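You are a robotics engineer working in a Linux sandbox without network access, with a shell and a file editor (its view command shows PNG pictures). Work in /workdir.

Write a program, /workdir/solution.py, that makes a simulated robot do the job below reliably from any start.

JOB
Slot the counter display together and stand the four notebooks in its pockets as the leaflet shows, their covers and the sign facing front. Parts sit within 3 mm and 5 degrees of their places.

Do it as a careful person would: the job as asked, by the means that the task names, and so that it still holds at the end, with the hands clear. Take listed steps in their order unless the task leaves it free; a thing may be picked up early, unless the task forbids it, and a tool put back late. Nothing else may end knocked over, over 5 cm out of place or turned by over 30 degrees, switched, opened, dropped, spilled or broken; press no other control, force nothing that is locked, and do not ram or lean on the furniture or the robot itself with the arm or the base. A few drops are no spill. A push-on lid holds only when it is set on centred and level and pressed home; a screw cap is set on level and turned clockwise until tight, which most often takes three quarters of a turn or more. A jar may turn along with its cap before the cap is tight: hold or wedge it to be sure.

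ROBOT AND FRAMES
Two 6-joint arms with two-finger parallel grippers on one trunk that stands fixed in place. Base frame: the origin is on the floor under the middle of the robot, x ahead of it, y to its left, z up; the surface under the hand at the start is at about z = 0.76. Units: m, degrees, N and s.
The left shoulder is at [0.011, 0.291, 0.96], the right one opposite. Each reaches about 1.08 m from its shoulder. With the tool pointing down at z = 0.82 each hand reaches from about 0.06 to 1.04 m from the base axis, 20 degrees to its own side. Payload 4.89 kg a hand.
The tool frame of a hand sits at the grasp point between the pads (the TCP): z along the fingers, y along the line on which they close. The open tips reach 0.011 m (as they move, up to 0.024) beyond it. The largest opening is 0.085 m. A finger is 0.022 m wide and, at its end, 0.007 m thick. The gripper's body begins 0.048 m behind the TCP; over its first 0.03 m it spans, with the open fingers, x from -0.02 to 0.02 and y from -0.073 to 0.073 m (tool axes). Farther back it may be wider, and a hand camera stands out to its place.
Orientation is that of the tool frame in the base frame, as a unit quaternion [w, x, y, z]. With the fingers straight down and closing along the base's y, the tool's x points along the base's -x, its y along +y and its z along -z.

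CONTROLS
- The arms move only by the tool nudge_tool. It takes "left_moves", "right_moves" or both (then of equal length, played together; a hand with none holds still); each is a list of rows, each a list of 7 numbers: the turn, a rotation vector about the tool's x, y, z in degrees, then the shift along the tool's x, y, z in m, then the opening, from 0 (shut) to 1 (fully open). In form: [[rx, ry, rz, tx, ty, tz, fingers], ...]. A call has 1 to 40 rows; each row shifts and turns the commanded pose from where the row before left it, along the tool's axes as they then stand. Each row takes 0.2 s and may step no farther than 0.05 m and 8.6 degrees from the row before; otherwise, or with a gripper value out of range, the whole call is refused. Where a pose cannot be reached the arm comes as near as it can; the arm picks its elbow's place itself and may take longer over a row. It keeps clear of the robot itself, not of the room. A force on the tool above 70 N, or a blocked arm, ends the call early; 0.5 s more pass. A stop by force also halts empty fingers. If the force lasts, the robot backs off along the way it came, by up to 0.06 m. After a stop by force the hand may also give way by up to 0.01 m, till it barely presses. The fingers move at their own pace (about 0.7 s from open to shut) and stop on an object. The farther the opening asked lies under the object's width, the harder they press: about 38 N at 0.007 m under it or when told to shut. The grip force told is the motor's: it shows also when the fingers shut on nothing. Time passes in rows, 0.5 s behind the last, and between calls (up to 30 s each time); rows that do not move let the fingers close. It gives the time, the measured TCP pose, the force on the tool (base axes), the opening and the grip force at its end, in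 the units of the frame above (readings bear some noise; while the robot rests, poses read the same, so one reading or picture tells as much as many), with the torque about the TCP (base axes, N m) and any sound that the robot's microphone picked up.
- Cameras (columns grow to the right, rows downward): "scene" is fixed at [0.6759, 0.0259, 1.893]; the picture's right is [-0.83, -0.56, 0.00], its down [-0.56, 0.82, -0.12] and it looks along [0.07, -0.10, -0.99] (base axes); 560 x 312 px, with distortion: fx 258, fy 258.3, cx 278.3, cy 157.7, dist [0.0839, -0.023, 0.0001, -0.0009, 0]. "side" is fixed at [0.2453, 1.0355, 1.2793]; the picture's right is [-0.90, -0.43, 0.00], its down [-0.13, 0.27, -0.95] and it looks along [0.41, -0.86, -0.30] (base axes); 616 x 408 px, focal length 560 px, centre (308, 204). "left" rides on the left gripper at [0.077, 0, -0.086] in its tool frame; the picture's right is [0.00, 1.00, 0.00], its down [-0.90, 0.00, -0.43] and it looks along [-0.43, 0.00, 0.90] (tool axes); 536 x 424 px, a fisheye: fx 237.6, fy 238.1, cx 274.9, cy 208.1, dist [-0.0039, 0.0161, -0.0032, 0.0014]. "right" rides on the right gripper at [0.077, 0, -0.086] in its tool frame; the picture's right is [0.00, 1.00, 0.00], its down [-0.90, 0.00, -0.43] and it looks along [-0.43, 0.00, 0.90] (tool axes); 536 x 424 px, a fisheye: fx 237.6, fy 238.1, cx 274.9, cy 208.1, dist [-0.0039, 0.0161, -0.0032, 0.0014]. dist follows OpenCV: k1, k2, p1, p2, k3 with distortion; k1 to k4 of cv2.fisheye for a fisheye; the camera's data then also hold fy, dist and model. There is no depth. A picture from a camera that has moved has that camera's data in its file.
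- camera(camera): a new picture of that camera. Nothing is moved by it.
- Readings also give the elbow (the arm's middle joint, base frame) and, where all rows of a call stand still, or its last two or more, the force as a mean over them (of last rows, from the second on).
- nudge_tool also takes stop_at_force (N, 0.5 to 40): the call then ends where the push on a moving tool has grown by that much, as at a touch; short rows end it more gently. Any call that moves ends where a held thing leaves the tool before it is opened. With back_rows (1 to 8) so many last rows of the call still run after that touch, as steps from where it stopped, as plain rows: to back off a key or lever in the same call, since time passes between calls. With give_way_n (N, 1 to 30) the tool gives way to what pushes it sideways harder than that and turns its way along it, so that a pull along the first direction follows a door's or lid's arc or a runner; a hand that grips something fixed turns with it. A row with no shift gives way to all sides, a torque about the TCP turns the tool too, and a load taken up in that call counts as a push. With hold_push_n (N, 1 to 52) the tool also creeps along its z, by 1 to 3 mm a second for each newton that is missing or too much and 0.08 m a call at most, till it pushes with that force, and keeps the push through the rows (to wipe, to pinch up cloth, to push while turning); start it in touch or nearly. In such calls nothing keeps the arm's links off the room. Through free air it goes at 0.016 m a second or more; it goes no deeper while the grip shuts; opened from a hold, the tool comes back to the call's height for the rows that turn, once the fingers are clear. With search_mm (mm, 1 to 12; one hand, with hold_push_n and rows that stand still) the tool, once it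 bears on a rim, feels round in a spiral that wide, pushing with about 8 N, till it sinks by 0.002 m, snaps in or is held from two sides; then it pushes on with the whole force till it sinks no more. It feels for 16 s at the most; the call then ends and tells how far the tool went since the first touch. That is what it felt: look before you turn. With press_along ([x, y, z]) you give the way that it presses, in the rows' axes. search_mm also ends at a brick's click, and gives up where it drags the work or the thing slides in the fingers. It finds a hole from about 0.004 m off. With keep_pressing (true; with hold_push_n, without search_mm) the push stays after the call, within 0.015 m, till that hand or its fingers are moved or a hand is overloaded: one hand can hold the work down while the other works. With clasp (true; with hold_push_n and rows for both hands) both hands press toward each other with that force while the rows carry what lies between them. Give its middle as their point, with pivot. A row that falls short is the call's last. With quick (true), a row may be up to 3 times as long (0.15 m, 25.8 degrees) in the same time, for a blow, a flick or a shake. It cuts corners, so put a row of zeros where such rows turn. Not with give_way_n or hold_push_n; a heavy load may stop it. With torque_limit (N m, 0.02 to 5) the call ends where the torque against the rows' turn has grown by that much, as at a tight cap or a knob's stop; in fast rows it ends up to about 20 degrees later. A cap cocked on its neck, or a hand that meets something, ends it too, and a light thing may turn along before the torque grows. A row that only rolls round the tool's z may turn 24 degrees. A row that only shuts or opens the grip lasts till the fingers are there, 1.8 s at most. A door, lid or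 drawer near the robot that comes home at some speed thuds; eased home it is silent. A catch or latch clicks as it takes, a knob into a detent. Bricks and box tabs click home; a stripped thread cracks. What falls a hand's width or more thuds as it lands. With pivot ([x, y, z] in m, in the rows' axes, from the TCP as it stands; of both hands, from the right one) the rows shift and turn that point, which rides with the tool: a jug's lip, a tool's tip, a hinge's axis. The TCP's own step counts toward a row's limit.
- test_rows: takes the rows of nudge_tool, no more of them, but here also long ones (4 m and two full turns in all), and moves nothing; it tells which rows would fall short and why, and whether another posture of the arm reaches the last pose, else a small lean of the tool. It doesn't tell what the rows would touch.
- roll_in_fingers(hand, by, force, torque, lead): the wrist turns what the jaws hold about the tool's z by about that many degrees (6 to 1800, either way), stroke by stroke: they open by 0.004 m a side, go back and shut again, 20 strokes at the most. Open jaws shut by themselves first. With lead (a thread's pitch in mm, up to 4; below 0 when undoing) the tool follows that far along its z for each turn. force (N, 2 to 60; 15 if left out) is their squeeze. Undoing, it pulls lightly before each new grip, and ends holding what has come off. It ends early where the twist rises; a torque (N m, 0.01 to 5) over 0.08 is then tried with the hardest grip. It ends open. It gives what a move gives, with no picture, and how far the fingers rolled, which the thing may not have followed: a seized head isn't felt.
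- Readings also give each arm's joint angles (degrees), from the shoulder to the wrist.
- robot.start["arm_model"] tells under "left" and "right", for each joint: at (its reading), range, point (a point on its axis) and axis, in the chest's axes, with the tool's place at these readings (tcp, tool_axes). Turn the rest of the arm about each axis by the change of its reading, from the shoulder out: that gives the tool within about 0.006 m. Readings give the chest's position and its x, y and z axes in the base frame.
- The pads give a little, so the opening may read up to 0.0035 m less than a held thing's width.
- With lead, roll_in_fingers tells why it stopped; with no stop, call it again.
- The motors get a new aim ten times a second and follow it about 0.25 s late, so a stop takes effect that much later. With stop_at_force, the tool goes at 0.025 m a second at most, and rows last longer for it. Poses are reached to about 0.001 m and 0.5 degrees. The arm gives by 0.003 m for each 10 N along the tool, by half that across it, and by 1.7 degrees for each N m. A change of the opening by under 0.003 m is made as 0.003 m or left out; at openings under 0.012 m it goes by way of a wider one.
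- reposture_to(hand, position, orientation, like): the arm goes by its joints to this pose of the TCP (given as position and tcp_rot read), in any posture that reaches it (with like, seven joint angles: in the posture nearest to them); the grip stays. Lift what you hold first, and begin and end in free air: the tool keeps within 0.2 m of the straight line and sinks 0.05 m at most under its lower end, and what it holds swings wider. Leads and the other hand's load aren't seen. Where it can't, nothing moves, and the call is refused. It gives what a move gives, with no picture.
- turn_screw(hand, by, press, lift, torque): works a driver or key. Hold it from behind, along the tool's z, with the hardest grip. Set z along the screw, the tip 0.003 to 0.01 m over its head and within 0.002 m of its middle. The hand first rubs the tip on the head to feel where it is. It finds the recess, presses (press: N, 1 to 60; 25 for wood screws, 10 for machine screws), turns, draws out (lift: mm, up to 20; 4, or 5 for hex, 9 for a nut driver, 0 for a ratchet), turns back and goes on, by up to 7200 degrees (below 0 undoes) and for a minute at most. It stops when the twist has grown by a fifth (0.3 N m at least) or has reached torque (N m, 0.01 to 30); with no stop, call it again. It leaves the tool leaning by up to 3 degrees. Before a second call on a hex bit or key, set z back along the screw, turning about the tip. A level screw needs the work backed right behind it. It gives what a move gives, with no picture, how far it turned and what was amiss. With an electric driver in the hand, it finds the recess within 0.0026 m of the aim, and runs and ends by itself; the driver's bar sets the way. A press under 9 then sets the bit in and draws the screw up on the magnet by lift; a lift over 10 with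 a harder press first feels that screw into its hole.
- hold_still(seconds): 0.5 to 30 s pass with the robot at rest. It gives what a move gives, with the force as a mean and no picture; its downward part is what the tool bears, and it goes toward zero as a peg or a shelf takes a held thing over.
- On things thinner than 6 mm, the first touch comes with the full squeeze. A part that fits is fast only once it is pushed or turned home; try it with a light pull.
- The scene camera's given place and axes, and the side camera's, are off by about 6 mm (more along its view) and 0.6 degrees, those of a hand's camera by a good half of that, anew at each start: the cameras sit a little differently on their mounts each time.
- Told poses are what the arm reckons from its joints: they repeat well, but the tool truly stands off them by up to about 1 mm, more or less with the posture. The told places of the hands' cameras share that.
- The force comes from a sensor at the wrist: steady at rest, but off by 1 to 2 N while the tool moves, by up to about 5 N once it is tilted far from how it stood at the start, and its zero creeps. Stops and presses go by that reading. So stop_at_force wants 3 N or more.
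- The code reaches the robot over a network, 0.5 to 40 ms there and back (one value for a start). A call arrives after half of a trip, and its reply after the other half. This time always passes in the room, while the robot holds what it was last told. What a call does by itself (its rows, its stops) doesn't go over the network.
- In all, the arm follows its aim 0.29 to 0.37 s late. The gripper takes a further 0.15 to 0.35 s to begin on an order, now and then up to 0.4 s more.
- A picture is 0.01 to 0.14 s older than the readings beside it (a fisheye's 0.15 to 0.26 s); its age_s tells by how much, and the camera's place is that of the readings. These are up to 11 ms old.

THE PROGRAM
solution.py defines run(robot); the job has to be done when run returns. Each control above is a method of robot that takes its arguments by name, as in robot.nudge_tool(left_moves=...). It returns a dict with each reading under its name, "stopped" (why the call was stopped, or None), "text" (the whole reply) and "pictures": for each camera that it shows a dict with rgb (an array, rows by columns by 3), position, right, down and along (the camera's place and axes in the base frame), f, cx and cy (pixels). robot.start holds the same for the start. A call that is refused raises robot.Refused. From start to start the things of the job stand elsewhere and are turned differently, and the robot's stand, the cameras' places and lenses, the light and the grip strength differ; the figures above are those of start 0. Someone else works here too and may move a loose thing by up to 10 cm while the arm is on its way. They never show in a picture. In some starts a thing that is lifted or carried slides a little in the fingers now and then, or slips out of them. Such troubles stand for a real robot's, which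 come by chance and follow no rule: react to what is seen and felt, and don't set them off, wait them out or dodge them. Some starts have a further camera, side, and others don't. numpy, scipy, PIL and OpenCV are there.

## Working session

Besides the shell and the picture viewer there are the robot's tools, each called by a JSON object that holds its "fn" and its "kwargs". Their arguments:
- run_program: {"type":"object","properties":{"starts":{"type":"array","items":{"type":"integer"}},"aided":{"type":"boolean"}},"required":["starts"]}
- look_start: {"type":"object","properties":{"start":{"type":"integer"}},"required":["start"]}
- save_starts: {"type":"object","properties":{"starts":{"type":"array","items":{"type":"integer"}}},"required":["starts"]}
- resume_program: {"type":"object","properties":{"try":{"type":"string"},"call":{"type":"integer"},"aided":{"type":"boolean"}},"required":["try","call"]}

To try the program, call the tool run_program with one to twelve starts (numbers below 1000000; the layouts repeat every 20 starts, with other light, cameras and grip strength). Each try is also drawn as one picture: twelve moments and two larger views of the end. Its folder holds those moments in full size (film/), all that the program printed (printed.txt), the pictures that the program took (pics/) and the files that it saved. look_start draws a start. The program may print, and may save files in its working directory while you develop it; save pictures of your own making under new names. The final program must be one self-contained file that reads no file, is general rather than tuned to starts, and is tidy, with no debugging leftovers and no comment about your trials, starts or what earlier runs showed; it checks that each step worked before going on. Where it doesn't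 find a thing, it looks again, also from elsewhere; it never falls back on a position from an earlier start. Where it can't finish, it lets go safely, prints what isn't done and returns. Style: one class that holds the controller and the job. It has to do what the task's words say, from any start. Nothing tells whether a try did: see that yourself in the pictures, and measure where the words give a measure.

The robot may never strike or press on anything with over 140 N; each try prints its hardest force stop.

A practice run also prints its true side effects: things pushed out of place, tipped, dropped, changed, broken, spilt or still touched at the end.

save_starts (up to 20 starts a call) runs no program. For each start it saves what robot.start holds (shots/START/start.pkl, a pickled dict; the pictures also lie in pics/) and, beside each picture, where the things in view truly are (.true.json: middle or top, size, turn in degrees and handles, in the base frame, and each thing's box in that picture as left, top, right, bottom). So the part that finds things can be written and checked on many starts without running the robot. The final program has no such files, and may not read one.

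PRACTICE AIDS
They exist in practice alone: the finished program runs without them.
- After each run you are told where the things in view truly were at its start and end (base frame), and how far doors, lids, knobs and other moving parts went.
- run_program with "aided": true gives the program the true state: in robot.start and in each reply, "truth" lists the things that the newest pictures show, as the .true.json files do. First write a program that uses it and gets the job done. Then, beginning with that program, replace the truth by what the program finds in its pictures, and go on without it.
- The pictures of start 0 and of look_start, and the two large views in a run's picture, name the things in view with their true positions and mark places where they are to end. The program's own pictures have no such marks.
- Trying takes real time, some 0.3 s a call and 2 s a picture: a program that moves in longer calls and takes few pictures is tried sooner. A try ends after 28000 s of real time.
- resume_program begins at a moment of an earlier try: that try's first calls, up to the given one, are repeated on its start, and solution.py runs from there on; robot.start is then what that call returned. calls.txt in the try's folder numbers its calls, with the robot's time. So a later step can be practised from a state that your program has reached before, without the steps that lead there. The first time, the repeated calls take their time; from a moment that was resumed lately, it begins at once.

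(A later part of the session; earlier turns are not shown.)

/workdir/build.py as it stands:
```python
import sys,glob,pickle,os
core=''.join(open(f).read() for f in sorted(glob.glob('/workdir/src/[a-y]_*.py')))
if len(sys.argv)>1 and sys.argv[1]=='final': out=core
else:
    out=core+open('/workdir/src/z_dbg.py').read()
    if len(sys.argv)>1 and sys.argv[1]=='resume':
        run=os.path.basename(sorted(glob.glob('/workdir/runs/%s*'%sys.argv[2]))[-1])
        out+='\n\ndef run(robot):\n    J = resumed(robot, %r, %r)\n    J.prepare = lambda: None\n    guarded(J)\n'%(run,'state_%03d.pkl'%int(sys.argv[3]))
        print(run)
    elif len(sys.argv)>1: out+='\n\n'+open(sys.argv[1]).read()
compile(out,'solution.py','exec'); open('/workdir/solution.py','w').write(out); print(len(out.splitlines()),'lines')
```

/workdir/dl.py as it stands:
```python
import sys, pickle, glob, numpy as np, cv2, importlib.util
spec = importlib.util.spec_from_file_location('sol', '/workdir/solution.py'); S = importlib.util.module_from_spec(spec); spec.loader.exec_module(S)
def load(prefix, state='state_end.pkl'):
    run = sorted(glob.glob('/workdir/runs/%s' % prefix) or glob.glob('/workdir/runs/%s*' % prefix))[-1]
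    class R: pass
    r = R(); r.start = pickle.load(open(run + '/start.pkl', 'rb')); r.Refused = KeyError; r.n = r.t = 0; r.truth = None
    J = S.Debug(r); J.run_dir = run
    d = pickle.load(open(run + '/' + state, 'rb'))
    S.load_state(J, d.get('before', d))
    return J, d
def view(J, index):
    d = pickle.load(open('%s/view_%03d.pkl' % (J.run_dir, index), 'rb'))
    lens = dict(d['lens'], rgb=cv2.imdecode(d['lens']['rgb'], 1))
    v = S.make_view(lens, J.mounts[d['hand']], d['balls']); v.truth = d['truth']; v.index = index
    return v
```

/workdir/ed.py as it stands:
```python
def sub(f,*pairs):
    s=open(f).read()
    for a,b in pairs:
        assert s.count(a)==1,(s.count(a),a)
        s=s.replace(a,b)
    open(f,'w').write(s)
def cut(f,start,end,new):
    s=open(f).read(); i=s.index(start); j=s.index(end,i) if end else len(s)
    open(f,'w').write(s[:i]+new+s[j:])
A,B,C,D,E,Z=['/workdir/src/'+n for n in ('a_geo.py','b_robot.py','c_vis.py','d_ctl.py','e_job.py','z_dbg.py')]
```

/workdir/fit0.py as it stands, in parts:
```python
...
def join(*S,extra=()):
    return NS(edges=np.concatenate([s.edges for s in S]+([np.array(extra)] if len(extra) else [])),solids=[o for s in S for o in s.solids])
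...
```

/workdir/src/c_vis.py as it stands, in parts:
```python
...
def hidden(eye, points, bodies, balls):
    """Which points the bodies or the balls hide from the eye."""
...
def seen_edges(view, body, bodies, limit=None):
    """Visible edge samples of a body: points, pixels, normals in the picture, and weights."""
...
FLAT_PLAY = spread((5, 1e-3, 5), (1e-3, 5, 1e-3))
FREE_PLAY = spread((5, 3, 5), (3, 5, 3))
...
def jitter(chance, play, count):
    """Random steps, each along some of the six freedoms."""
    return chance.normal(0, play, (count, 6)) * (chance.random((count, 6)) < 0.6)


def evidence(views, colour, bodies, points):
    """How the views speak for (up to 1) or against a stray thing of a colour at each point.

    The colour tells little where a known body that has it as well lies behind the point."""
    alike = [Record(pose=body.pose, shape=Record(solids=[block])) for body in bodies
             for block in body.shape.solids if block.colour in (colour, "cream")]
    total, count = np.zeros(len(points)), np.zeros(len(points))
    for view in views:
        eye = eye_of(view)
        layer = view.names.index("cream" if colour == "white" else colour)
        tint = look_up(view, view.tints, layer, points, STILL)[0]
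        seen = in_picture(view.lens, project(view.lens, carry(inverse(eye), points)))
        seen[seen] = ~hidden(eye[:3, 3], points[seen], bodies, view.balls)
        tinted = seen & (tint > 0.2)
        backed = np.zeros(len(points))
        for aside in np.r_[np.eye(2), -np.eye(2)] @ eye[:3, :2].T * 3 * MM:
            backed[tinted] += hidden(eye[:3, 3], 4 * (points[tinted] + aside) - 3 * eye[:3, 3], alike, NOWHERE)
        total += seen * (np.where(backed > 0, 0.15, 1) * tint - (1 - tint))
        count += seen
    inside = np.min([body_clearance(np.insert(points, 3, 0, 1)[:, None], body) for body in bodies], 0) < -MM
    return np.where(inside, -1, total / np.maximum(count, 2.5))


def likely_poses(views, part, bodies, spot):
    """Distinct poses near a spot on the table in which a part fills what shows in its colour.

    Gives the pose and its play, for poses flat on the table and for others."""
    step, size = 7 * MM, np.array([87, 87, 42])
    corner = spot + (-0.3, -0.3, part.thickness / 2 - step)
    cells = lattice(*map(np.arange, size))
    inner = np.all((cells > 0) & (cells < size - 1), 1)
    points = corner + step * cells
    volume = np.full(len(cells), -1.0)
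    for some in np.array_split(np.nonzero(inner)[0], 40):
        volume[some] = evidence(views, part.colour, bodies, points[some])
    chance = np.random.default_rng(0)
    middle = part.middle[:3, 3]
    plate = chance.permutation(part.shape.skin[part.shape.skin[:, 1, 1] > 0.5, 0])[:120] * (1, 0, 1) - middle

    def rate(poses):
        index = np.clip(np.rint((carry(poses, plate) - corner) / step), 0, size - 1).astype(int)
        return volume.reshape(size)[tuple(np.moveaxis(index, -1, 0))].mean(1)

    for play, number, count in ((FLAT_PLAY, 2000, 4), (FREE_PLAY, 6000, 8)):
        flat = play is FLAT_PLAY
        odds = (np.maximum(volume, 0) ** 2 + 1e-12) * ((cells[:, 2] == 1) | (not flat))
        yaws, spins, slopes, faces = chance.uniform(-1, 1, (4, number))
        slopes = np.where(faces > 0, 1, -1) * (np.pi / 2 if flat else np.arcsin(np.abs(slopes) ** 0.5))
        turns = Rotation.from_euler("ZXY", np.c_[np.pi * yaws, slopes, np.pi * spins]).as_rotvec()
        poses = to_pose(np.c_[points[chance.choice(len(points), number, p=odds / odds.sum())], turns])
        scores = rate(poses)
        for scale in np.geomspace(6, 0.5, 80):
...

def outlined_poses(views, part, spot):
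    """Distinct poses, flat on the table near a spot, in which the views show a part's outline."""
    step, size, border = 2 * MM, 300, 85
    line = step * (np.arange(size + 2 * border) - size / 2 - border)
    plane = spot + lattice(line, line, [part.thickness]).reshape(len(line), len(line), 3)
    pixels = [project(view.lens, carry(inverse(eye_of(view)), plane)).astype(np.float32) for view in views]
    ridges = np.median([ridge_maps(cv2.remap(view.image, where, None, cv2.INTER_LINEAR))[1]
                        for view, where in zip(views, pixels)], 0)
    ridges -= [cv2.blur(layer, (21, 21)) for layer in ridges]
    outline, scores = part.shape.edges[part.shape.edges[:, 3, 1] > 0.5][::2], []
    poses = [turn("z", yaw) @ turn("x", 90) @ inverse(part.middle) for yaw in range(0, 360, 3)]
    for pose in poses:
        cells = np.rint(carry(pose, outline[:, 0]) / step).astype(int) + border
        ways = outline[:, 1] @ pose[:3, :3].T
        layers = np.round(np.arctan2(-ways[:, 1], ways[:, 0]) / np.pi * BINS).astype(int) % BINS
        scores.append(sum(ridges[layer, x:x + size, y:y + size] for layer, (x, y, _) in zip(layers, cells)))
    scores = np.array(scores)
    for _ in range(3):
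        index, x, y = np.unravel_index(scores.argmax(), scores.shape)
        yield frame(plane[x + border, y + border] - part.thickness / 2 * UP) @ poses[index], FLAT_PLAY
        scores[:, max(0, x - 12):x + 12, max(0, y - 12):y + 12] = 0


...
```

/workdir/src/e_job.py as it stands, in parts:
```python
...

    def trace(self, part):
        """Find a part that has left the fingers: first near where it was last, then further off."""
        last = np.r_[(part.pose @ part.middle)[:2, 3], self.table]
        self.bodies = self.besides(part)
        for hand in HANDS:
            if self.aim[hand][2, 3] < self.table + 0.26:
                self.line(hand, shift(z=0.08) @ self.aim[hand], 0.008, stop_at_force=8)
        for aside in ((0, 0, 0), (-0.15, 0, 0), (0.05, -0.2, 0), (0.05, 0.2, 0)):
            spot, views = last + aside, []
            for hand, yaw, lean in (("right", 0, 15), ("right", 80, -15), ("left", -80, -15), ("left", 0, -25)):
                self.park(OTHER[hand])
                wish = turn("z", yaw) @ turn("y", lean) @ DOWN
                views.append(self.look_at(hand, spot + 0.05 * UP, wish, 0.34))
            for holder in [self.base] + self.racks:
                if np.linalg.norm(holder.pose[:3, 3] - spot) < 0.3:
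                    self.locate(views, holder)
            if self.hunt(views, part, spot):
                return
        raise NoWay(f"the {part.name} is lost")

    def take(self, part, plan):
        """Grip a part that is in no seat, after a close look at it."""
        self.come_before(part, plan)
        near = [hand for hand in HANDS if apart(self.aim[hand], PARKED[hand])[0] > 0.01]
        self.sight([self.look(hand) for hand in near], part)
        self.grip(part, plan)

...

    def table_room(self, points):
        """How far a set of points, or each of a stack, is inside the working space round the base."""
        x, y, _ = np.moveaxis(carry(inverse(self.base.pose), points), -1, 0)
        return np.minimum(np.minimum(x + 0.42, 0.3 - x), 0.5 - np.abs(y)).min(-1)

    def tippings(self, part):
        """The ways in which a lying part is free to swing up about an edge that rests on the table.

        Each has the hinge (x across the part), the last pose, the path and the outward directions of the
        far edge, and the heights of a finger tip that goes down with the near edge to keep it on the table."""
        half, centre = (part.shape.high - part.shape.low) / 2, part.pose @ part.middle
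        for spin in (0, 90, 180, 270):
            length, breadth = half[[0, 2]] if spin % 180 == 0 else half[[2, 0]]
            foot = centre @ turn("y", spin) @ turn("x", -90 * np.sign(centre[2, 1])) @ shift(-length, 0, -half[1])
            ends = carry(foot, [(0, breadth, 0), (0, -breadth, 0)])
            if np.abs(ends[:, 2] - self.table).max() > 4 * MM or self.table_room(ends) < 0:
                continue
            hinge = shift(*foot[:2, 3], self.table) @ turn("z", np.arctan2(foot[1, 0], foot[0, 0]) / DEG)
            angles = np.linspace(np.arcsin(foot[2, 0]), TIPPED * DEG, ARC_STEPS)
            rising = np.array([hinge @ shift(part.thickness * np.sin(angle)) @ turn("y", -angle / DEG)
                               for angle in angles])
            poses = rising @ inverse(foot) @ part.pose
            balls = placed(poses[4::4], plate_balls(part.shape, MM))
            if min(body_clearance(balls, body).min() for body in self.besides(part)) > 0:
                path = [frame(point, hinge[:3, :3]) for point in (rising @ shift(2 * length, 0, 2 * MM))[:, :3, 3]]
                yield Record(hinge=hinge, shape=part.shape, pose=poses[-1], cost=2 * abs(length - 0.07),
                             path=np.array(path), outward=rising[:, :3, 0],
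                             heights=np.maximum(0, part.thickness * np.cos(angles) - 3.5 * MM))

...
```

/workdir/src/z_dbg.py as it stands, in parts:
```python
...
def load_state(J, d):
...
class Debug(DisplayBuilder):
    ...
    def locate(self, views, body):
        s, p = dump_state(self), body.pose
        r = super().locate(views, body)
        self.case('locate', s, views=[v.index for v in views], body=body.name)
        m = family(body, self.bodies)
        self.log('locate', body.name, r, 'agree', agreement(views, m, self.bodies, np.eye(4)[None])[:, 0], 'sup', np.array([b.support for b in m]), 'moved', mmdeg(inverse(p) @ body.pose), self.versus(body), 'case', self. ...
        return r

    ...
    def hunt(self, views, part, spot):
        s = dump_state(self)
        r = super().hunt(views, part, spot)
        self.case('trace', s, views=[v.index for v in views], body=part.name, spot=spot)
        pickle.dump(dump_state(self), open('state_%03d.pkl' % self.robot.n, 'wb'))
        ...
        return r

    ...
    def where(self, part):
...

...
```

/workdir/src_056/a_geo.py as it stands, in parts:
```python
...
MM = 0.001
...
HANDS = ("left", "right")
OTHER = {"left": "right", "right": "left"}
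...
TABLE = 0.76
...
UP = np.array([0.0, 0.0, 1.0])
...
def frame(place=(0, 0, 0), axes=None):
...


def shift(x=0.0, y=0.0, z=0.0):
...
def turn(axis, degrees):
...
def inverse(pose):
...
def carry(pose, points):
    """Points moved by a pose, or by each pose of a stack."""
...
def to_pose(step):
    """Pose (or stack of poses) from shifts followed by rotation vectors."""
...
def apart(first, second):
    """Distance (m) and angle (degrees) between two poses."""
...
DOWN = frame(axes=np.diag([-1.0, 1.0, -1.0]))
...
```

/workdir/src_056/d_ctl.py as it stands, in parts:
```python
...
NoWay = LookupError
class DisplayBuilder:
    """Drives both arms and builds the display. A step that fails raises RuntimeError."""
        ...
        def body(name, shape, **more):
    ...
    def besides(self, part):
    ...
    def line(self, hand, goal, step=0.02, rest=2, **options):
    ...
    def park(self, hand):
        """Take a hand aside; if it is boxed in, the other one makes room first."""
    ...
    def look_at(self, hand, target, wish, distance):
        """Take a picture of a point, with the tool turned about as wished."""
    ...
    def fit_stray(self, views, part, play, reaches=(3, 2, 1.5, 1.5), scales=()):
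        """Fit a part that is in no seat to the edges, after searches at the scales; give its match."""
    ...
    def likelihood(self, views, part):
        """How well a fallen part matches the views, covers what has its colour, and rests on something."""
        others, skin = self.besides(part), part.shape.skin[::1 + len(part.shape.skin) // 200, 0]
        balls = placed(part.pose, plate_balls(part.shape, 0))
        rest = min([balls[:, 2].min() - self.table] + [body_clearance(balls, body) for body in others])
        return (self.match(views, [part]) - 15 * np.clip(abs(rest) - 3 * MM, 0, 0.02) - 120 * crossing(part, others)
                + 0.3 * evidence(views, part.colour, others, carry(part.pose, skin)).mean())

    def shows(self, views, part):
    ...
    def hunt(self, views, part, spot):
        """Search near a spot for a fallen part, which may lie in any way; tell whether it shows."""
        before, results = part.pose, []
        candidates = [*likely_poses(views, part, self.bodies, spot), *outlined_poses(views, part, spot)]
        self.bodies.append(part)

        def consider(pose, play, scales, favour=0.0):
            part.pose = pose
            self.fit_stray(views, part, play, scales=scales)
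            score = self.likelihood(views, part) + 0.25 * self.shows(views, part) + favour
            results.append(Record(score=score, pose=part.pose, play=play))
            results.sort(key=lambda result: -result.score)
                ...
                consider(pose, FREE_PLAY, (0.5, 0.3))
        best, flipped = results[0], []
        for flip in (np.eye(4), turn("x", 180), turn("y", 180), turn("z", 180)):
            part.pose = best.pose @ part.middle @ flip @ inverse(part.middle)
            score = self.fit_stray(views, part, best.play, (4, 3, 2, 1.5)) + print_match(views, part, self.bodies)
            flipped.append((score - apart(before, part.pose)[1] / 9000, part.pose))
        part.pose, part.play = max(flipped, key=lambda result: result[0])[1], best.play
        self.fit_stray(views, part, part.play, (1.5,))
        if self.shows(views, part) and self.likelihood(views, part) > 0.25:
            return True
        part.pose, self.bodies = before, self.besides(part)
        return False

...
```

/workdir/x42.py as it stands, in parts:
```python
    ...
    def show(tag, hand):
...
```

View /workdir/v/show.png

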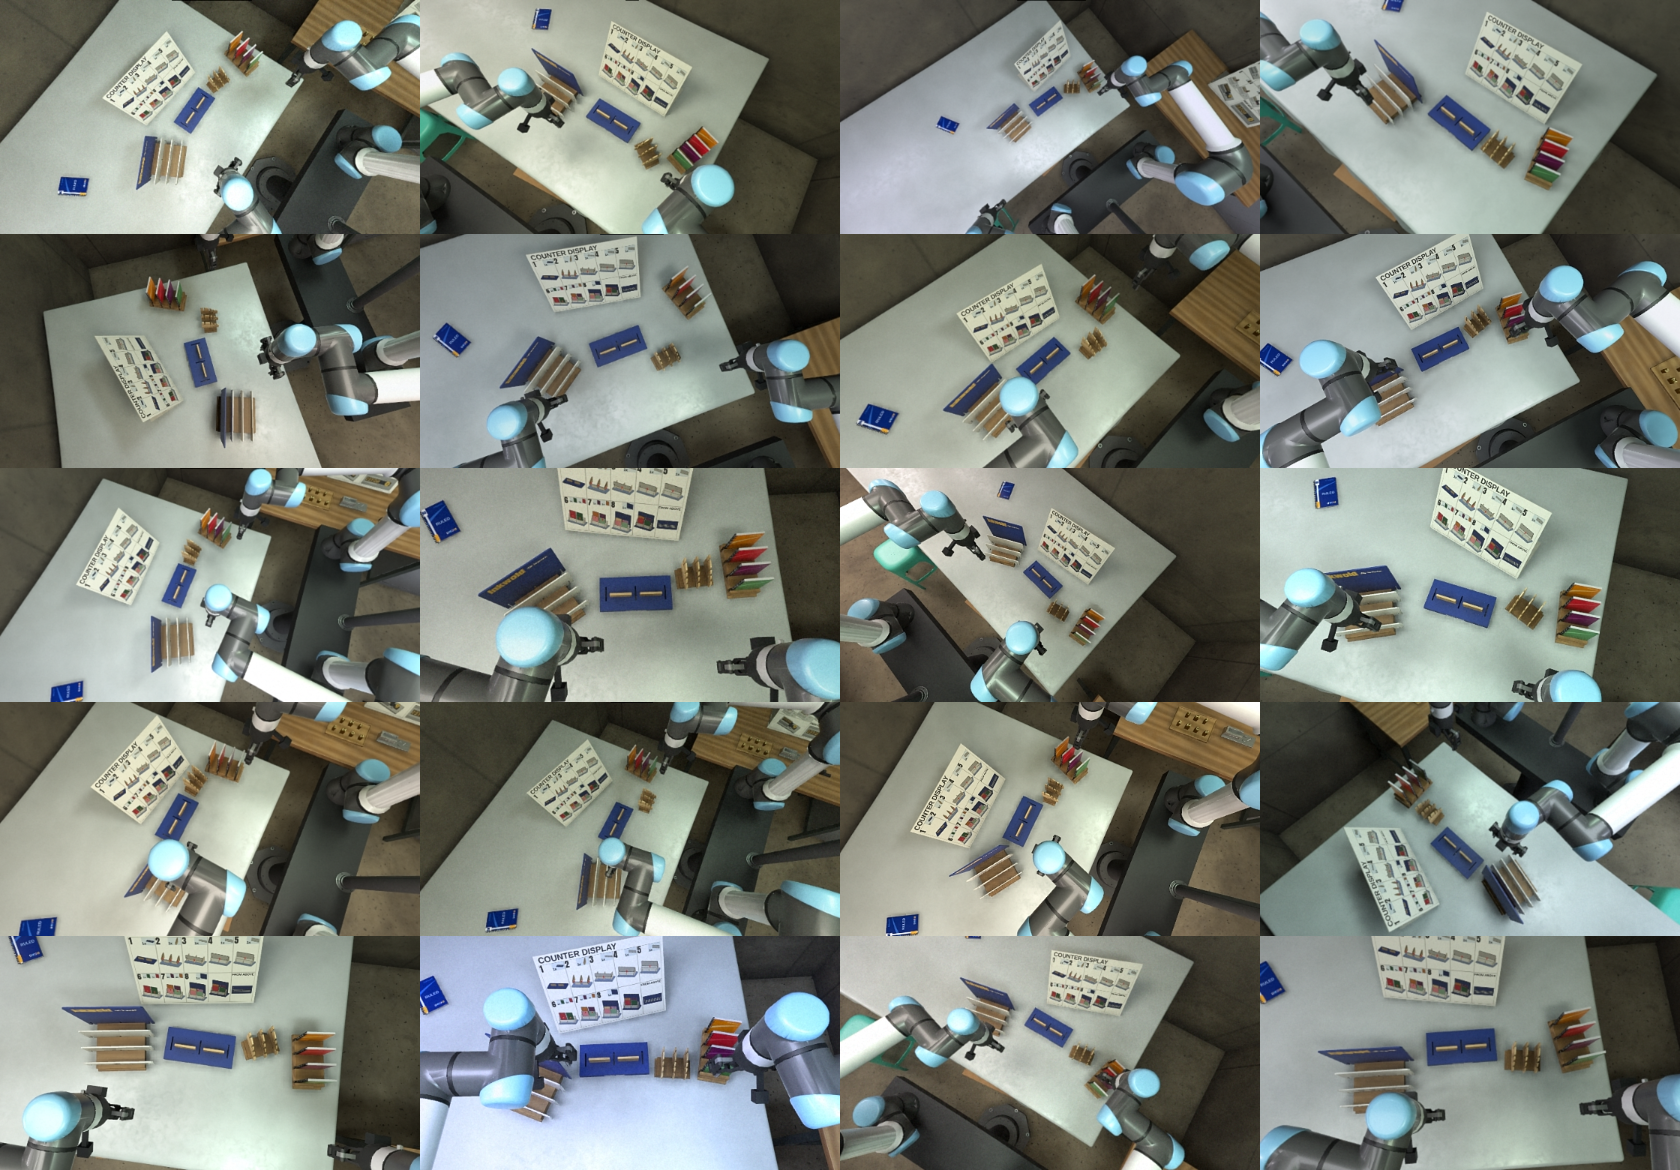

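```bash
cd /workdir && cat > t_ref.py <<'EOF'
from dl import *
F=sorted(glob.glob('runs/*/case_*_trace.pkl')); out={}; info={}
for f in F:
    run,c=f.split('/')[1:]
    try: J,d=load(run,c)
    except Exception as e: print(f,e); continue
    S.load_state(J,d['after']); part=[p for p in J.parts if p.name==d['body']][0]
    T=sum([pickle.load(open('%s/view_%03d.pkl'%(J.run_dir,i),'rb'))['truth'] or [] for i in d['views']],[])
    c0=(part.pose@part.middle)[:3,3]; key=part.name.split()
    T=[t for t in T if key[-1] in t['name'] and (key[0] in t['name'] or key[-1]=='cheek') and 'holder' not in t['name']]
    found=any(b is part for b in J.bodies)
    ok=found and T and min(np.linalg.norm(c0-t['centre']) for t in T)<0.005
    info[f]=(run,part.name,ok,part.pose.copy(),[t['centre'] for t in T])
for f,(run,name,ok,pose,T) in info.items():
    if ok: out[f]=pose; continue
    for g,(r2,n2,ok2,p2,_) in info.items():
        part=[p for p in J.parts if p.name==name][0]
        if ok2 and r2==run and n2==name and g>f and T and min(np.linalg.norm((p2@part.middle)[:3,3]-t) for t in T)<0.004:
            out[f]=p2; break
print(len(out),len(F)); pickle.dump(out,open('v/refs.pkl','wb'))
EOF
python3 t_ref.py
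cat > t_cand2.py <<'EOF'
from dl import *
import time
from scipy.spatial import KDTree
cv2.setNumThreads(1)
R=pickle.load(open('v/refs.pkl','rb')); k,n=int(sys.argv[1]),int(sys.argv[2]); out={}
for f in list(R)[k::n]:
    run,c=f.split('/')[1:]
    J,d=load(run,c); part=[p for p in J.parts if p.name==d['body']][0]
    J.bodies=[b for b in J.bodies if b is not part]
    V=[view(J,i) for i in d['views']]
    sk=part.shape.skin[::7,0]; tree=KDTree(S.carry(R[f],part.shape.skin[:,0]))
    C=list(S.likely_poses(V,part,J.bodies,np.r_[d['spot'][:2],J.table]))
    e=[tree.query(S.carry(p,sk))[0].mean()*1000 for p,_ in C]
    out[f]=(part.name,min(e),int(np.argmin(e)))
pickle.dump(out,open('v/cand_%s_%d.pkl'%(sys.argv[3],k),'wb'))
EOF
export OMP_NUM_THREADS=1 OPENBLAS_NUM_THREADS=1; time (python3 t_cand2.py 0 2 old & python3 t_cand2.py 1 2 old; wait)
```

```text
98 135
Still running in the background as job /tmp/bash_jobs.1000/96f6deaf2292 (pid 18048).
```

```bash
cd /workdir && cp -r src src_057 && python3 - <<'EOF'
from ed import *
sub(C,('''def evidence(views, colour, bodies, points):
    """How the views speak for (up to 1) or against a stray thing of a colour at each point.

    The colour tells little where a known body that has it as well lies behind the point."""
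    alike = [Record(pose=body.pose, shape=Record(solids=[block])) for body in bodies
             for block in body.shape.solids if block.colour in (colour, "cream")]
''','''def table_room(base, points):
    """How far a set of points, or each of a stack, is inside the working space round the base."""
    x, y, _ = np.moveaxis(carry(inverse(base.pose), points), -1, 0)
    return np.minimum(np.minimum(x + 0.42, 0.3 - x), 0.5 - np.abs(y)).min(-1)


def evidence(views, part, bodies, points):
    """How the views speak for (up to 1) or against a stray part at each point.

    Its colour tells little where a known body that has it as well lies behind the point,
    or the room beyond the working space."""
    alike = [Record(pose=body.pose, shape=Record(solids=[block])) for body in bodies
             for block in body.shape.solids if block.colour in (part.colour, "cream")]
'''),
('''view.names.index("cream" if colour == "white" else colour)''','''view.names.index("cream" if part.colour == "white" else part.colour)'''),
('''        backed = np.zeros(len(points))
''','''        rays = points - eye[:3, 3]
        ends = eye[:3, 3] + rays * (TABLE - eye[2, 3]) / np.minimum(rays[:, 2:], -MM)
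        backed = table_room(part.home.on, ends[:, None]) < 0
'''),
('''            backed[tinted] += hidden(''','''            backed[tinted] |= hidden('''),
('np.where(backed > 0, 0.15, 1)','np.where(backed, 0.15, 1)'),
('evidence(views, part.colour, bodies, points[some])','evidence(views, part, bodies, points[some])'))
sub(D,('evidence(views, part.colour, others,','evidence(views, part, others,'))
cut(E,'    def table_room(self, points):','    def tippings(','')
s=open(E).read().replace('self.table_room(','table_room(self.base, '); open(E,'w').write(s)
EOF
grep -n table_room src/*.py; python3 build.py
cat > t_c3.py <<'EOF'
import pickle,sys,glob
D={n:{k:v for f in glob.glob('v/cand_%s_*.pkl'%n) for k,v in pickle.load(open(f,'rb')).items()} for n in sys.argv[1:]}
for f in sorted(D[sys.argv[1]]):
    es=[D[n][f][1] for n in D]
    if max(es)>8: print(f[5:32],D[sys.argv[1]][f][0].ljust(16),' '.join('%6.1f'%e for e in es))
print({n:[sum(v[1]<t for v in D[n].values()) for t in (5,10,20)] for n in D})
EOF
export OMP_NUM_THREADS=1 OPENBLAS_NUM_THREADS=1; (python3 t_cand2.py 0 2 floor & python3 t_cand2.py 1 2 floor; wait); python3 t_c3.py old floor
```

```text
src/c_vis.py:312:def table_room(base, points):
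src/c_vis.py:335:        backed = table_room(part.home.on, ends[:, None]) < 0
src/e_job.py:436:            if np.abs(ends[:, 2] - self.table).max() > 4 * MM or table_room(self.base, ends) < 0:
src/e_job.py:533:                                + [table_room(self.base, moved[..., :3]) + 0.02], 0))
2696 lines
024_start3/case_044_trace.p medium panel       12.1   13.7
030_start40/case_024_trace. right cheek       233.2    2.5
030_start40/case_058_trace. green notebook     14.9   15.0
030_start40/case_061_trace. green notebook    102.3  102.3
030_start40/case_064_trace. green notebook    153.1  159.0
030_start40/case_071_trace. green notebook     14.6   14.2
030_start40/case_074_trace. green notebook     97.4   97.4
030_start40/case_077_trace. green notebook    163.1  159.5
030_start40/case_105_trace. orange notebook   145.3  145.3
030_start40/case_108_trace. orange notebook    55.2   62.0
030_start40/case_112_trace. orange notebook   139.5  130.7
030_start41/case_021_trace. middle cheek      301.4    2.5
030_start42/case_021_trace. middle cheek       19.4    2.5
030_start42/case_024_trace. middle cheek      466.9    2.3
030_start42/case_027_trace. middle cheek      465.7    4.0
030_start42/case_047_trace. right cheek       251.9    3.0
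030_start42/case_095_trace. sign                7.6    8.7
030_start42/case_104_trace. sign                9.4    2.5
030_start42/case_119_trace. green notebook    263.7  237.8
043_start105/case_077_trace orange notebook     4.6    8.3
043_start105/case_087_trace orange notebook    15.3   11.2
046_start114/case_083_trace purple notebook    27.3   28.1
054_start117/case_004_trace purple notebook   142.1  131.5
055_start117/case_004_trace purple notebook    55.9   61.5
057_start140/case_027_trace right cheek       275.5    1.9
057_start140/case_030_trace right cheek       352.0    2.4
057_start140/case_033_trace right cheek       412.7    8.4
057_start141/case_075_trace sign                9.6   10.5
{'old': [np.int64(66), np.int64(74), np.int64(79)], 'floor': [np.int64(77), np.int64(82), np.int64(87)]}
```

```bash
cd /workdir && cat > t_hall2.py <<'EOF'
from dl import *
import time
cv2.setNumThreads(1)
R=pickle.load(open('v/refs.pkl','rb')); k,n=int(sys.argv[1]),int(sys.argv[2])
F=[f for f in R if len(sys.argv)<4 or any(a in f for a in sys.argv[3:])]
for f in F[k::n]:
    run,c=f.split('/')[1:]
    J,d=load(run,c); part=[p for p in J.parts if p.name==d['body']][0]
    J.bodies=[b for b in J.bodies if b is not part]
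    V=[view(J,i) for i in d['views']]; t=time.time()
    ok=S.DisplayBuilder.hunt(J,V,part,np.r_[d['spot'][:2],J.table]); t=time.time()-t
    dist,ang=S.apart(R[f]@part.middle,part.pose@part.middle)
    print(run,c[5:8],part.name,ok,'off %.1f mm %.0f deg'%(dist*1000,ang),'spot %.0f'%(1000*np.linalg.norm((R[f]@part.middle)[:2,3]-d['spot'][:2])),'sup %.2f'%part.support,'%.0fs'%t,'OK' if ok and dist<0.005 and ang<6 else 'BAD',flush=True)
EOF
export OMP_NUM_THREADS=1 OPENBLAS_NUM_THREADS=1; (python3 t_hall2.py 0 2 > v/h0.txt & python3 t_hall2.py 1 2 > v/h1.txt; wait); cat v/h0.txt v/h1.txt | grep -c OK; cat v/h0.txt v/h1.txt | grep BAD | sort
```

```text
Still running in the background as job /tmp/bash_jobs.1000/59d659e58b51 (pid 18111).
```

```bash
cd /workdir && cat /tmp/bash_jobs.1000/59d659e58b51/stdout; cat /tmp/bash_jobs.1000/59d659e58b51/stderr | tail
```

```text
87
028_start37 059 tall panel True off 5.7 mm 7 deg spot 5 sup 0.87 13s BAD
030_start40 058 green notebook False off 180.0 mm 90 deg spot 182 sup 0.47 12s BAD
030_start40 061 green notebook False off 180.0 mm 90 deg spot 112 sup 0.54 13s BAD
030_start40 064 green notebook False off 180.0 mm 90 deg spot 302 sup 0.47 11s BAD
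030_start40 071 green notebook False off 180.0 mm 90 deg spot 182 sup 0.53 12s BAD
030_start40 074 green notebook False off 180.0 mm 90 deg spot 112 sup 0.52 12s BAD
030_start40 077 green notebook False off 180.0 mm 90 deg spot 302 sup 0.52 12s BAD
030_start40 105 orange notebook True off 11.8 mm 10 deg spot 16 sup 0.77 12s BAD
030_start40 108 orange notebook True off 5.6 mm 4 deg spot 147 sup 0.82 12s BAD
030_start40 112 orange notebook True off 1.4 mm 7 deg spot 193 sup 0.63 13s BAD
057_start140 033 right cheek False off 138.1 mm 143 deg spot 284 sup 0.27 15s BAD
```

```bash
cd /workdir && cat > t_h4.py <<'EOF'
from dl import *
def mosaic(ims, n):
    while len(ims) % n: ims.append(ims[0]*0)
    return np.vstack([np.hstack(ims[i:i+n]) for i in range(0, len(ims), n)])
R=pickle.load(open('v/refs.pkl','rb')); ims=[]
for a in sys.argv[1:]:
    run,c=a.split(':'); f='runs/%s/case_%03d_trace.pkl'%(run,int(c))
    J,d=load(run,f.split('/')[-1]); part=[p for p in J.parts if p.name==d['body']][0]
    J.bodies=[b for b in J.bodies if b is not part]
    V=[view(J,i) for i in d['views']]
    part.pose=R[f]; J.bodies.append(part)
    print(c,'true pose: match %.2f'%J.fit_stray(V,part,S.FREE_PLAY),'sup %.2f'%part.support,'lik %.2f'%J.likelihood(V,part), 'shows',J.shows(V,part), (S.inverse(J.base.pose)@part.pose@part.middle)[:3,3]*1000, part.pose[:3,1])
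    for v in V:
        im=v.lens['rgb'][...,::-1].copy()
        _,px,_,_=S.seen_edges(v,part,J.bodies)
        for p in px: cv2.circle(im,tuple(np.round(p).astype(int)),0,(0,255,255),-1)
        ims.append(im)
cv2.imwrite('v/show.png',cv2.resize(mosaic(ims,4),None,fx=0.8,fy=0.8,interpolation=cv2.INTER_AREA))
EOF
python3 t_h4.py 030_start40:58 030_start40:61 030_start40:105
```

```text
58 true pose: match 0.76 sup 0.83 lik 0.66 shows True [ -27.33 -235.19   72.23] [1.   0.03 0.  ]
61 true pose: match 0.64 sup 0.77 lik 0.21 shows True [ -27.55 -234.56   73.18] [1.   0.03 0.01]
105 true pose: match 0.60 sup 0.70 lik 0.41 shows True [-11.08  38.   143.94] [ 1.   -0.02  0.08]
```

View /workdir/v/show.png

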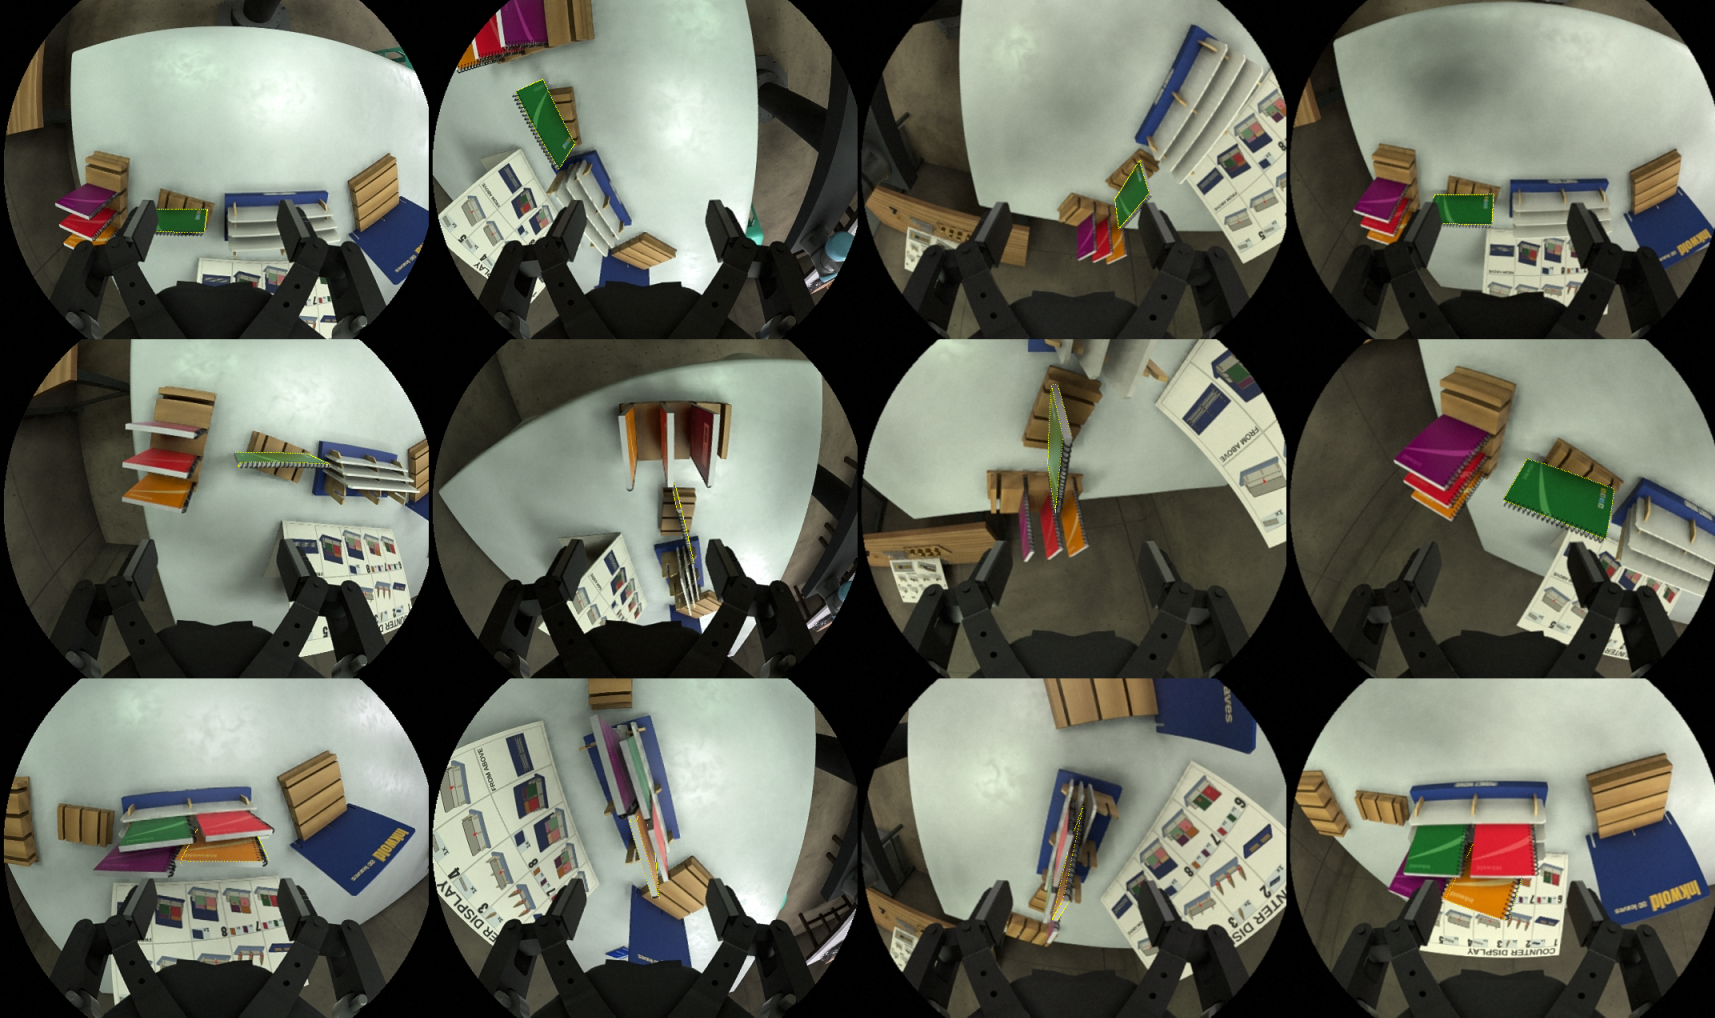

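```bash
cd /workdir && cat > t_h5.py <<'EOF'
from dl import *
from scipy.spatial import KDTree
R=pickle.load(open('v/refs.pkl','rb'))
for a in sys.argv[1:]:
    run,c=a.split(':'); f='runs/%s/case_%03d_trace.pkl'%(run,int(c))
    J,d=load(run,f.split('/')[-1]); part=[p for p in J.parts if p.name==d['body']][0]
    J.bodies=[b for b in J.bodies if b is not part]
    V=[view(J,i) for i in d['views']]
    sk=part.shape.skin[::7,0]; tree=KDTree(S.carry(R[f],part.shape.skin[:,0]))
    err=lambda p: tree.query(S.carry(p,sk))[0].mean()*1000
    face=part.shape.skin[part.shape.skin[:,1,1]>0.5,0]*(1,0,1)
    ev=lambda p: S.evidence(V,part,J.besides(part),S.carry(p,face)).mean()
    print(a,'true evidence %.2f'%ev(R[f]), 'per view',[round(S.evidence([v],part,J.bodies,S.carry(R[f],face)).mean()*2.5,2) for v in V])
    C=list(S.likely_poses(V,part,J.bodies,np.r_[d['spot'][:2],J.table]))
    J.bodies.append(part)
    for p,play in C:
        part.pose=p; m=J.fit_stray(V,part,play,scales=(1,0.7,0.5,0.3))
        print('  %s err %.0f ev %.2f n %s x %s -> err %.0f match %.2f sup %.2f lik %.2f'%('flat' if play is S.FLAT_PLAY else 'free',err(p),ev(p),p[:3,1],p[:3,0],err(part.pose),m,part.support,J.likelihood(V,part)))
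EOF
python3 t_h5.py 030_start40:58 030_start40:61 057_start140:33
```

```text
030_start40:58 true evidence 0.72 per view [np.float64(0.5), np.float64(0.75), np.float64(0.7), np.float64(0.67)]
  flat err 63 ev 0.40 n [ 0.  0. -1.] x [ 1.   -0.01  0.  ] -> err 55 match 0.51 sup 0.36 lik 0.60
  free err 20 ev 0.98 n [-0.81 -0.11 -0.58] x [ 0.24  0.84 -0.49] -> err 29 match 0.60 sup 0.50 lik 0.59
  free err 16 ev 0.98 n [ 0.85 -0.01  0.53] x [ 0.24  0.9  -0.37] -> err 10 match 0.60 sup 0.39 lik 0.66
  free err 16 ev 0.99 n [-0.85 -0.03 -0.52] x [-0.24 -0.86  0.44] -> err 22 match 0.57 sup 0.42 lik 0.62
  free err 20 ev 0.99 n [0.81 0.13 0.57] x [-0.19 -0.86  0.47] -> err 24 match 0.56 sup 0.45 lik 0.79
  free err 15 ev 0.98 n [-0.86  0.09 -0.51] x [ 0.3   0.89 -0.34] -> err 11 match 0.61 sup 0.42 lik 0.60
  free err 19 ev 0.97 n [-0.8  -0.15 -0.58] x [-0.27 -0.77  0.57] -> err 24 match 0.54 sup 0.41 lik 0.53
  free err 20 ev 0.98 n [0.81 0.17 0.57] x [ 0.24  0.78 -0.57] -> err 25 match 0.55 sup 0.48 lik 0.54
  free err 15 ev 0.98 n [ 0.85 -0.09  0.53] x [-0.35 -0.83  0.42] -> err 10 match 0.57 sup 0.35 lik 0.63
030_start40:61 true evidence -0.40 per view [np.float64(-0.48), np.float64(-1.0), np.float64(-0.87), np.float64(0.75)]
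  flat err 106 ev -0.49 n [0. 0. 1.] x [ 1.   -0.07 -0.  ] -> err 105 match 0.21 sup 0.22 lik 0.06
  flat err 104 ev -0.50 n [-0.  0. -1.] x [-0.96  0.27  0.  ] -> err 111 match 0.21 sup 0.23 lik 0.01
  flat err 115 ev -0.48 n [ 0. -0. -1.] x [-1.  0. -0.] -> err 110 match 0.21 sup 0.22 lik 0.02
  flat err 102 ev -0.47 n [0. 0. 1.] x [-0.93 -0.36  0.  ] -> err 122 match 0.19 sup 0.21 lik 0.02
  free err 172 ev -0.01 n [ 0.25 -0.26 -0.93] x [ 0.62 -0.7   0.37] -> err 169 match 0.29 sup 0.40 lik -0.04
  free err 252 ev -0.07 n [-0.18  0.85  0.49] x [ 0.19 -0.46  0.87] -> err 253 match 0.27 sup 0.55 lik 0.13
  free err 258 ev -0.08 n [-0.02 -0.45 -0.89] x [-0.3   0.86 -0.42] -> err 255 match 0.38 sup 0.40 lik 0.08
  free err 273 ev -0.12 n [0.06 0.45 0.89] x [ 0.87  0.41 -0.27] -> err 270 match 0.17 sup 0.37 lik 0.08
  free err 168 ev -0.10 n [ 0.07  0.05 -1.  ] x [ 0.93 -0.36  0.05] -> err 178 match 0.25 sup 0.52 lik -0.08
  free err 176 ev -0.11 n [ 0.02 -0.05 -1.  ] x [-0.25  0.97 -0.06] -> err 167 match 0.16 sup 0.27 lik -0.19
  free err 261 ev -0.13 n [0.33 0.41 0.85] x [-0.53  0.83 -0.2 ] -> err 261 match 0.17 sup 0.29 lik -0.07
  free err 232 ev -0.18 n [-0.    0.48  0.88] x [ 0.05 -0.88  0.48] -> err 231 match 0.33 sup 0.31 lik -0.03
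057_start140:33 true evidence 0.64 per view [np.float64(0.98), np.float64(0.18), np.float64(0.0), np.float64(0.49)]
  flat err 26 ev 0.26 n [ 0. -0. -1.] x [-0.85  0.52 -0.  ] -> err 30 match 0.45 sup 0.30 lik 0.50
  flat err 23 ev 0.22 n [-0. -0.  1.] x [0.75 0.66 0.  ] -> err 25 match 0.45 sup 0.26 lik 0.49
  free err 14 ev 0.71 n [0.45 0.7  0.55] x [ 0.63 -0.69  0.36] -> err 20 match 0.49 sup 0.21 lik 0.53
  free err 12 ev 0.74 n [0.46 0.69 0.56] x [-0.8   0.05  0.6 ] -> err 16 match 0.50 sup 0.20 lik 0.67
  free err 13 ev 0.70 n [-0.5 -0.7 -0.5] x [ 0.39 -0.7   0.6 ] -> err 15 match 0.50 sup 0.24 lik 0.69
  free err 16 ev 0.73 n [-0.63 -0.6  -0.5 ] x [ 0.37  0.33 -0.87] -> err 17 match 0.52 sup 0.22 lik 0.58
  free err 8 ev 0.68 n [0.42 0.82 0.4 ] x [ 0.22  0.33 -0.92] -> err 11 match 0.44 sup 0.22 lik 0.38
  free err 11 ev 0.70 n [-0.5  -0.69 -0.52] x [-0.85  0.26  0.46] -> err 14 match 0.44 sup 0.14 lik 0.52
  free err 15 ev 0.71 n [0.51 0.62 0.6 ] x [-0.86  0.37  0.34] -> err 17 match 0.51 sup 0.20 lik 0.69
  free err 18 ev 0.67 n [-0.32 -0.64 -0.7 ] x [ 0.3   0.63 -0.71] -> err 20 match 0.49 sup 0.21 lik 0.67
```

```bash
cd /workdir && python3 - <<'EOF'
from ed import *
cut(C,'    for play, number, count in ((FLAT_PLAY, 2000, 4), (FREE_PLAY, 6000, 8)):','def outlined_poses','''    def scattered(number, flat):
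        odds = (np.maximum(volume, 0) ** 2 + 1e-12) * ((cells[:, 2] == 1) | (not flat))
        yaws, spins, slopes, faces = chance.uniform(-1, 1, (4, number))
        slopes = np.where(faces > 0, 1, -1) * (np.pi / 2 if flat else np.arcsin(np.abs(slopes) ** 0.5))
        turns = Rotation.from_euler("ZXY", np.c_[np.pi * yaws, slopes, np.pi * spins]).as_rotvec()
        return to_pose(np.c_[points[chance.choice(len(points), number, p=odds / odds.sum())], turns])

    def improved(poses, play, count):
        scores = rate(poses)
        for scale in np.geomspace(6, 0.5, 80):
            trials = poses @ to_pose(jitter(chance, scale * play, len(poses)))
            ratings = rate(trials)
            poses = np.where((ratings > scores)[:, None, None], trials, poses)
            best = np.argsort(-np.maximum(ratings, scores))[:int(0.97 * len(poses))]
            poses, scores = poses[best], np.maximum(ratings, scores)[best]
        while len(poses) and count:
            yield poses[0] @ frame(-middle)
            distinct = np.linalg.norm(carry(poses, plate) - carry(poses[0], plate), axis=2).max(1) > 0.025
            poses, count = poses[distinct], count - 1

    yield from ((pose, FLAT_PLAY) for pose in improved(scattered(2000, True), FLAT_PLAY, 4))
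    yield from ((pose, FREE_PLAY) for pose in improved(scattered(6000, False), FREE_PLAY, 8))
    rolled = part.pose @ part.middle @ to_pose(chance.uniform(-1, 1, (3000, 6)) * (0.3, 0, 0.3, 0, np.pi, 0))
    yield from ((pose, FREE_PLAY) for pose in improved(rolled, FLAT_PLAY, 3))


''')
sub(C,('''    Gives the pose and its play, for poses flat on the table and for others."""''','''    Gives the pose and its play: for poses flat on the table, free ones, and those in the part's last plane."""'''))
sub(D,('''        """Search near a spot for a fallen part, which may lie in any way; tell whether it shows."""''',
'''        """Search near a spot for a fallen part, which may lie in any way; tell whether it shows.

        If it does not, the part's lead is a place that may be worth a closer look, or None."""'''),
('''        if self.shows(views, part) and self.likelihood(views, part) > 0.25:
            return True
        part.pose, self.bodies = before, self.besides(part)
''','''        likelihood = self.likelihood(views, part)
        if self.shows(views, part) and likelihood > 0.25:
            return True
        part.lead = np.r_[(part.pose @ part.middle)[:2, 3], self.table] if likelihood > 0.45 else None
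        part.pose, self.bodies = before, self.besides(part)
'''))
cut(E,'    def trace(self, part):','    def take(self, part, plan):','''    def look_round(self, spot):
        """Pictures of a spot on the table from four sides; what stands near it is measured anew."""
        views = []
        for hand, yaw, lean in (("right", 0, 15), ("right", 80, -15), ("left", -80, -15), ("left", 0, -25)):
            self.park(OTHER[hand])
            views.append(self.look_at(hand, spot + 0.05 * UP, turn("z", yaw) @ turn("y", lean) @ DOWN, 0.34))
        for holder in [self.base] + self.racks:
            if np.linalg.norm(holder.pose[:3, 3] - spot) < 0.3:
                self.locate(views, holder)
        return views

    def trace(self, part):
        """Find a part that has left the fingers: first near where it was last, then further off."""
        last = np.r_[(part.pose @ part.middle)[:2, 3], self.table]
        self.bodies = self.besides(part)
        for hand in HANDS:
            if self.aim[hand][2, 3] < self.table + 0.26:
                self.line(hand, shift(z=0.08) @ self.aim[hand], 0.008, stop_at_force=8)
        for spot in last + np.array([(0, 0, 0), (-0.15, 0, 0), (0.05, -0.2, 0), (0.05, 0.2, 0)]):
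            if self.hunt(self.look_round(spot), part, spot):
                return
            lead = part.lead
            if lead is not None and np.linalg.norm(lead - spot) > 0.05:
                if self.hunt(self.look_round(lead), part, lead):
                    return
        raise NoWay(f"the {part.name} is lost")

''')
EOF
python3 build.py; export OMP_NUM_THREADS=1 OPENBLAS_NUM_THREADS=1; (python3 t_hall2.py 0 2 030_start40 057_ 028_start37 > v/h0.txt & python3 t_hall2.py 1 2 030_start40 057_ 028_start37 > v/h1.txt; wait); cat v/h0.txt v/h1.txt | sort
```

```text
2713 lines
024_start3 057 medium panel True off 0.0 mm 0 deg spot 33 sup 0.81 14s OK
027_start9 057 sign True off 0.0 mm 0 deg spot 19 sup 0.86 16s OK
028_start37 059 tall panel True off 5.7 mm 7 deg spot 5 sup 0.87 14s BAD
030_start40 024 right cheek True off 0.0 mm 0 deg spot 1 sup 0.83 16s OK
030_start40 032 low panel True off 0.0 mm 0 deg spot 2 sup 0.85 13s OK
030_start40 055 green notebook True off 0.4 mm 0 deg spot 99 sup 0.75 15s OK
030_start40 058 green notebook True off 0.8 mm 0 deg spot 182 sup 0.83 14s OK
030_start40 061 green notebook True off 5.1 mm 180 deg spot 112 sup 0.75 15s BAD
030_start40 064 green notebook False off 180.0 mm 90 deg spot 302 sup 0.49 13s BAD
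030_start40 068 green notebook True off 0.1 mm 0 deg spot 99 sup 0.77 17s OK
030_start40 071 green notebook True off 0.4 mm 0 deg spot 182 sup 0.83 15s OK
030_start40 074 green notebook True off 5.1 mm 180 deg spot 112 sup 0.73 15s BAD
030_start40 077 green notebook False off 180.0 mm 90 deg spot 302 sup 0.56 13s BAD
030_start40 081 green notebook True off 0.0 mm 0 deg spot 99 sup 0.77 16s OK
030_start40 105 orange notebook True off 7.3 mm 6 deg spot 16 sup 0.71 14s BAD
030_start40 108 orange notebook True off 5.8 mm 4 deg spot 147 sup 0.81 13s BAD
030_start40 112 orange notebook True off 2.4 mm 6 deg spot 193 sup 0.64 14s OK
030_start40 121 sign True off 0.0 mm 0 deg spot 56 sup 0.81 14s OK
057_start140 027 right cheek True off 0.3 mm 0 deg spot 118 sup 0.72 14s OK
057_start140 030 right cheek True off 0.3 mm 0 deg spot 49 sup 0.67 18s OK
057_start140 033 right cheek True off 1.1 mm 2 deg spot 284 sup 0.68 17s OK
057_start140 036 right cheek True off 0.0 mm 0 deg spot 234 sup 0.79 14s OK
057_start141 075 sign True off 0.0 mm 0 deg spot 5 sup 0.78 15s OK
```

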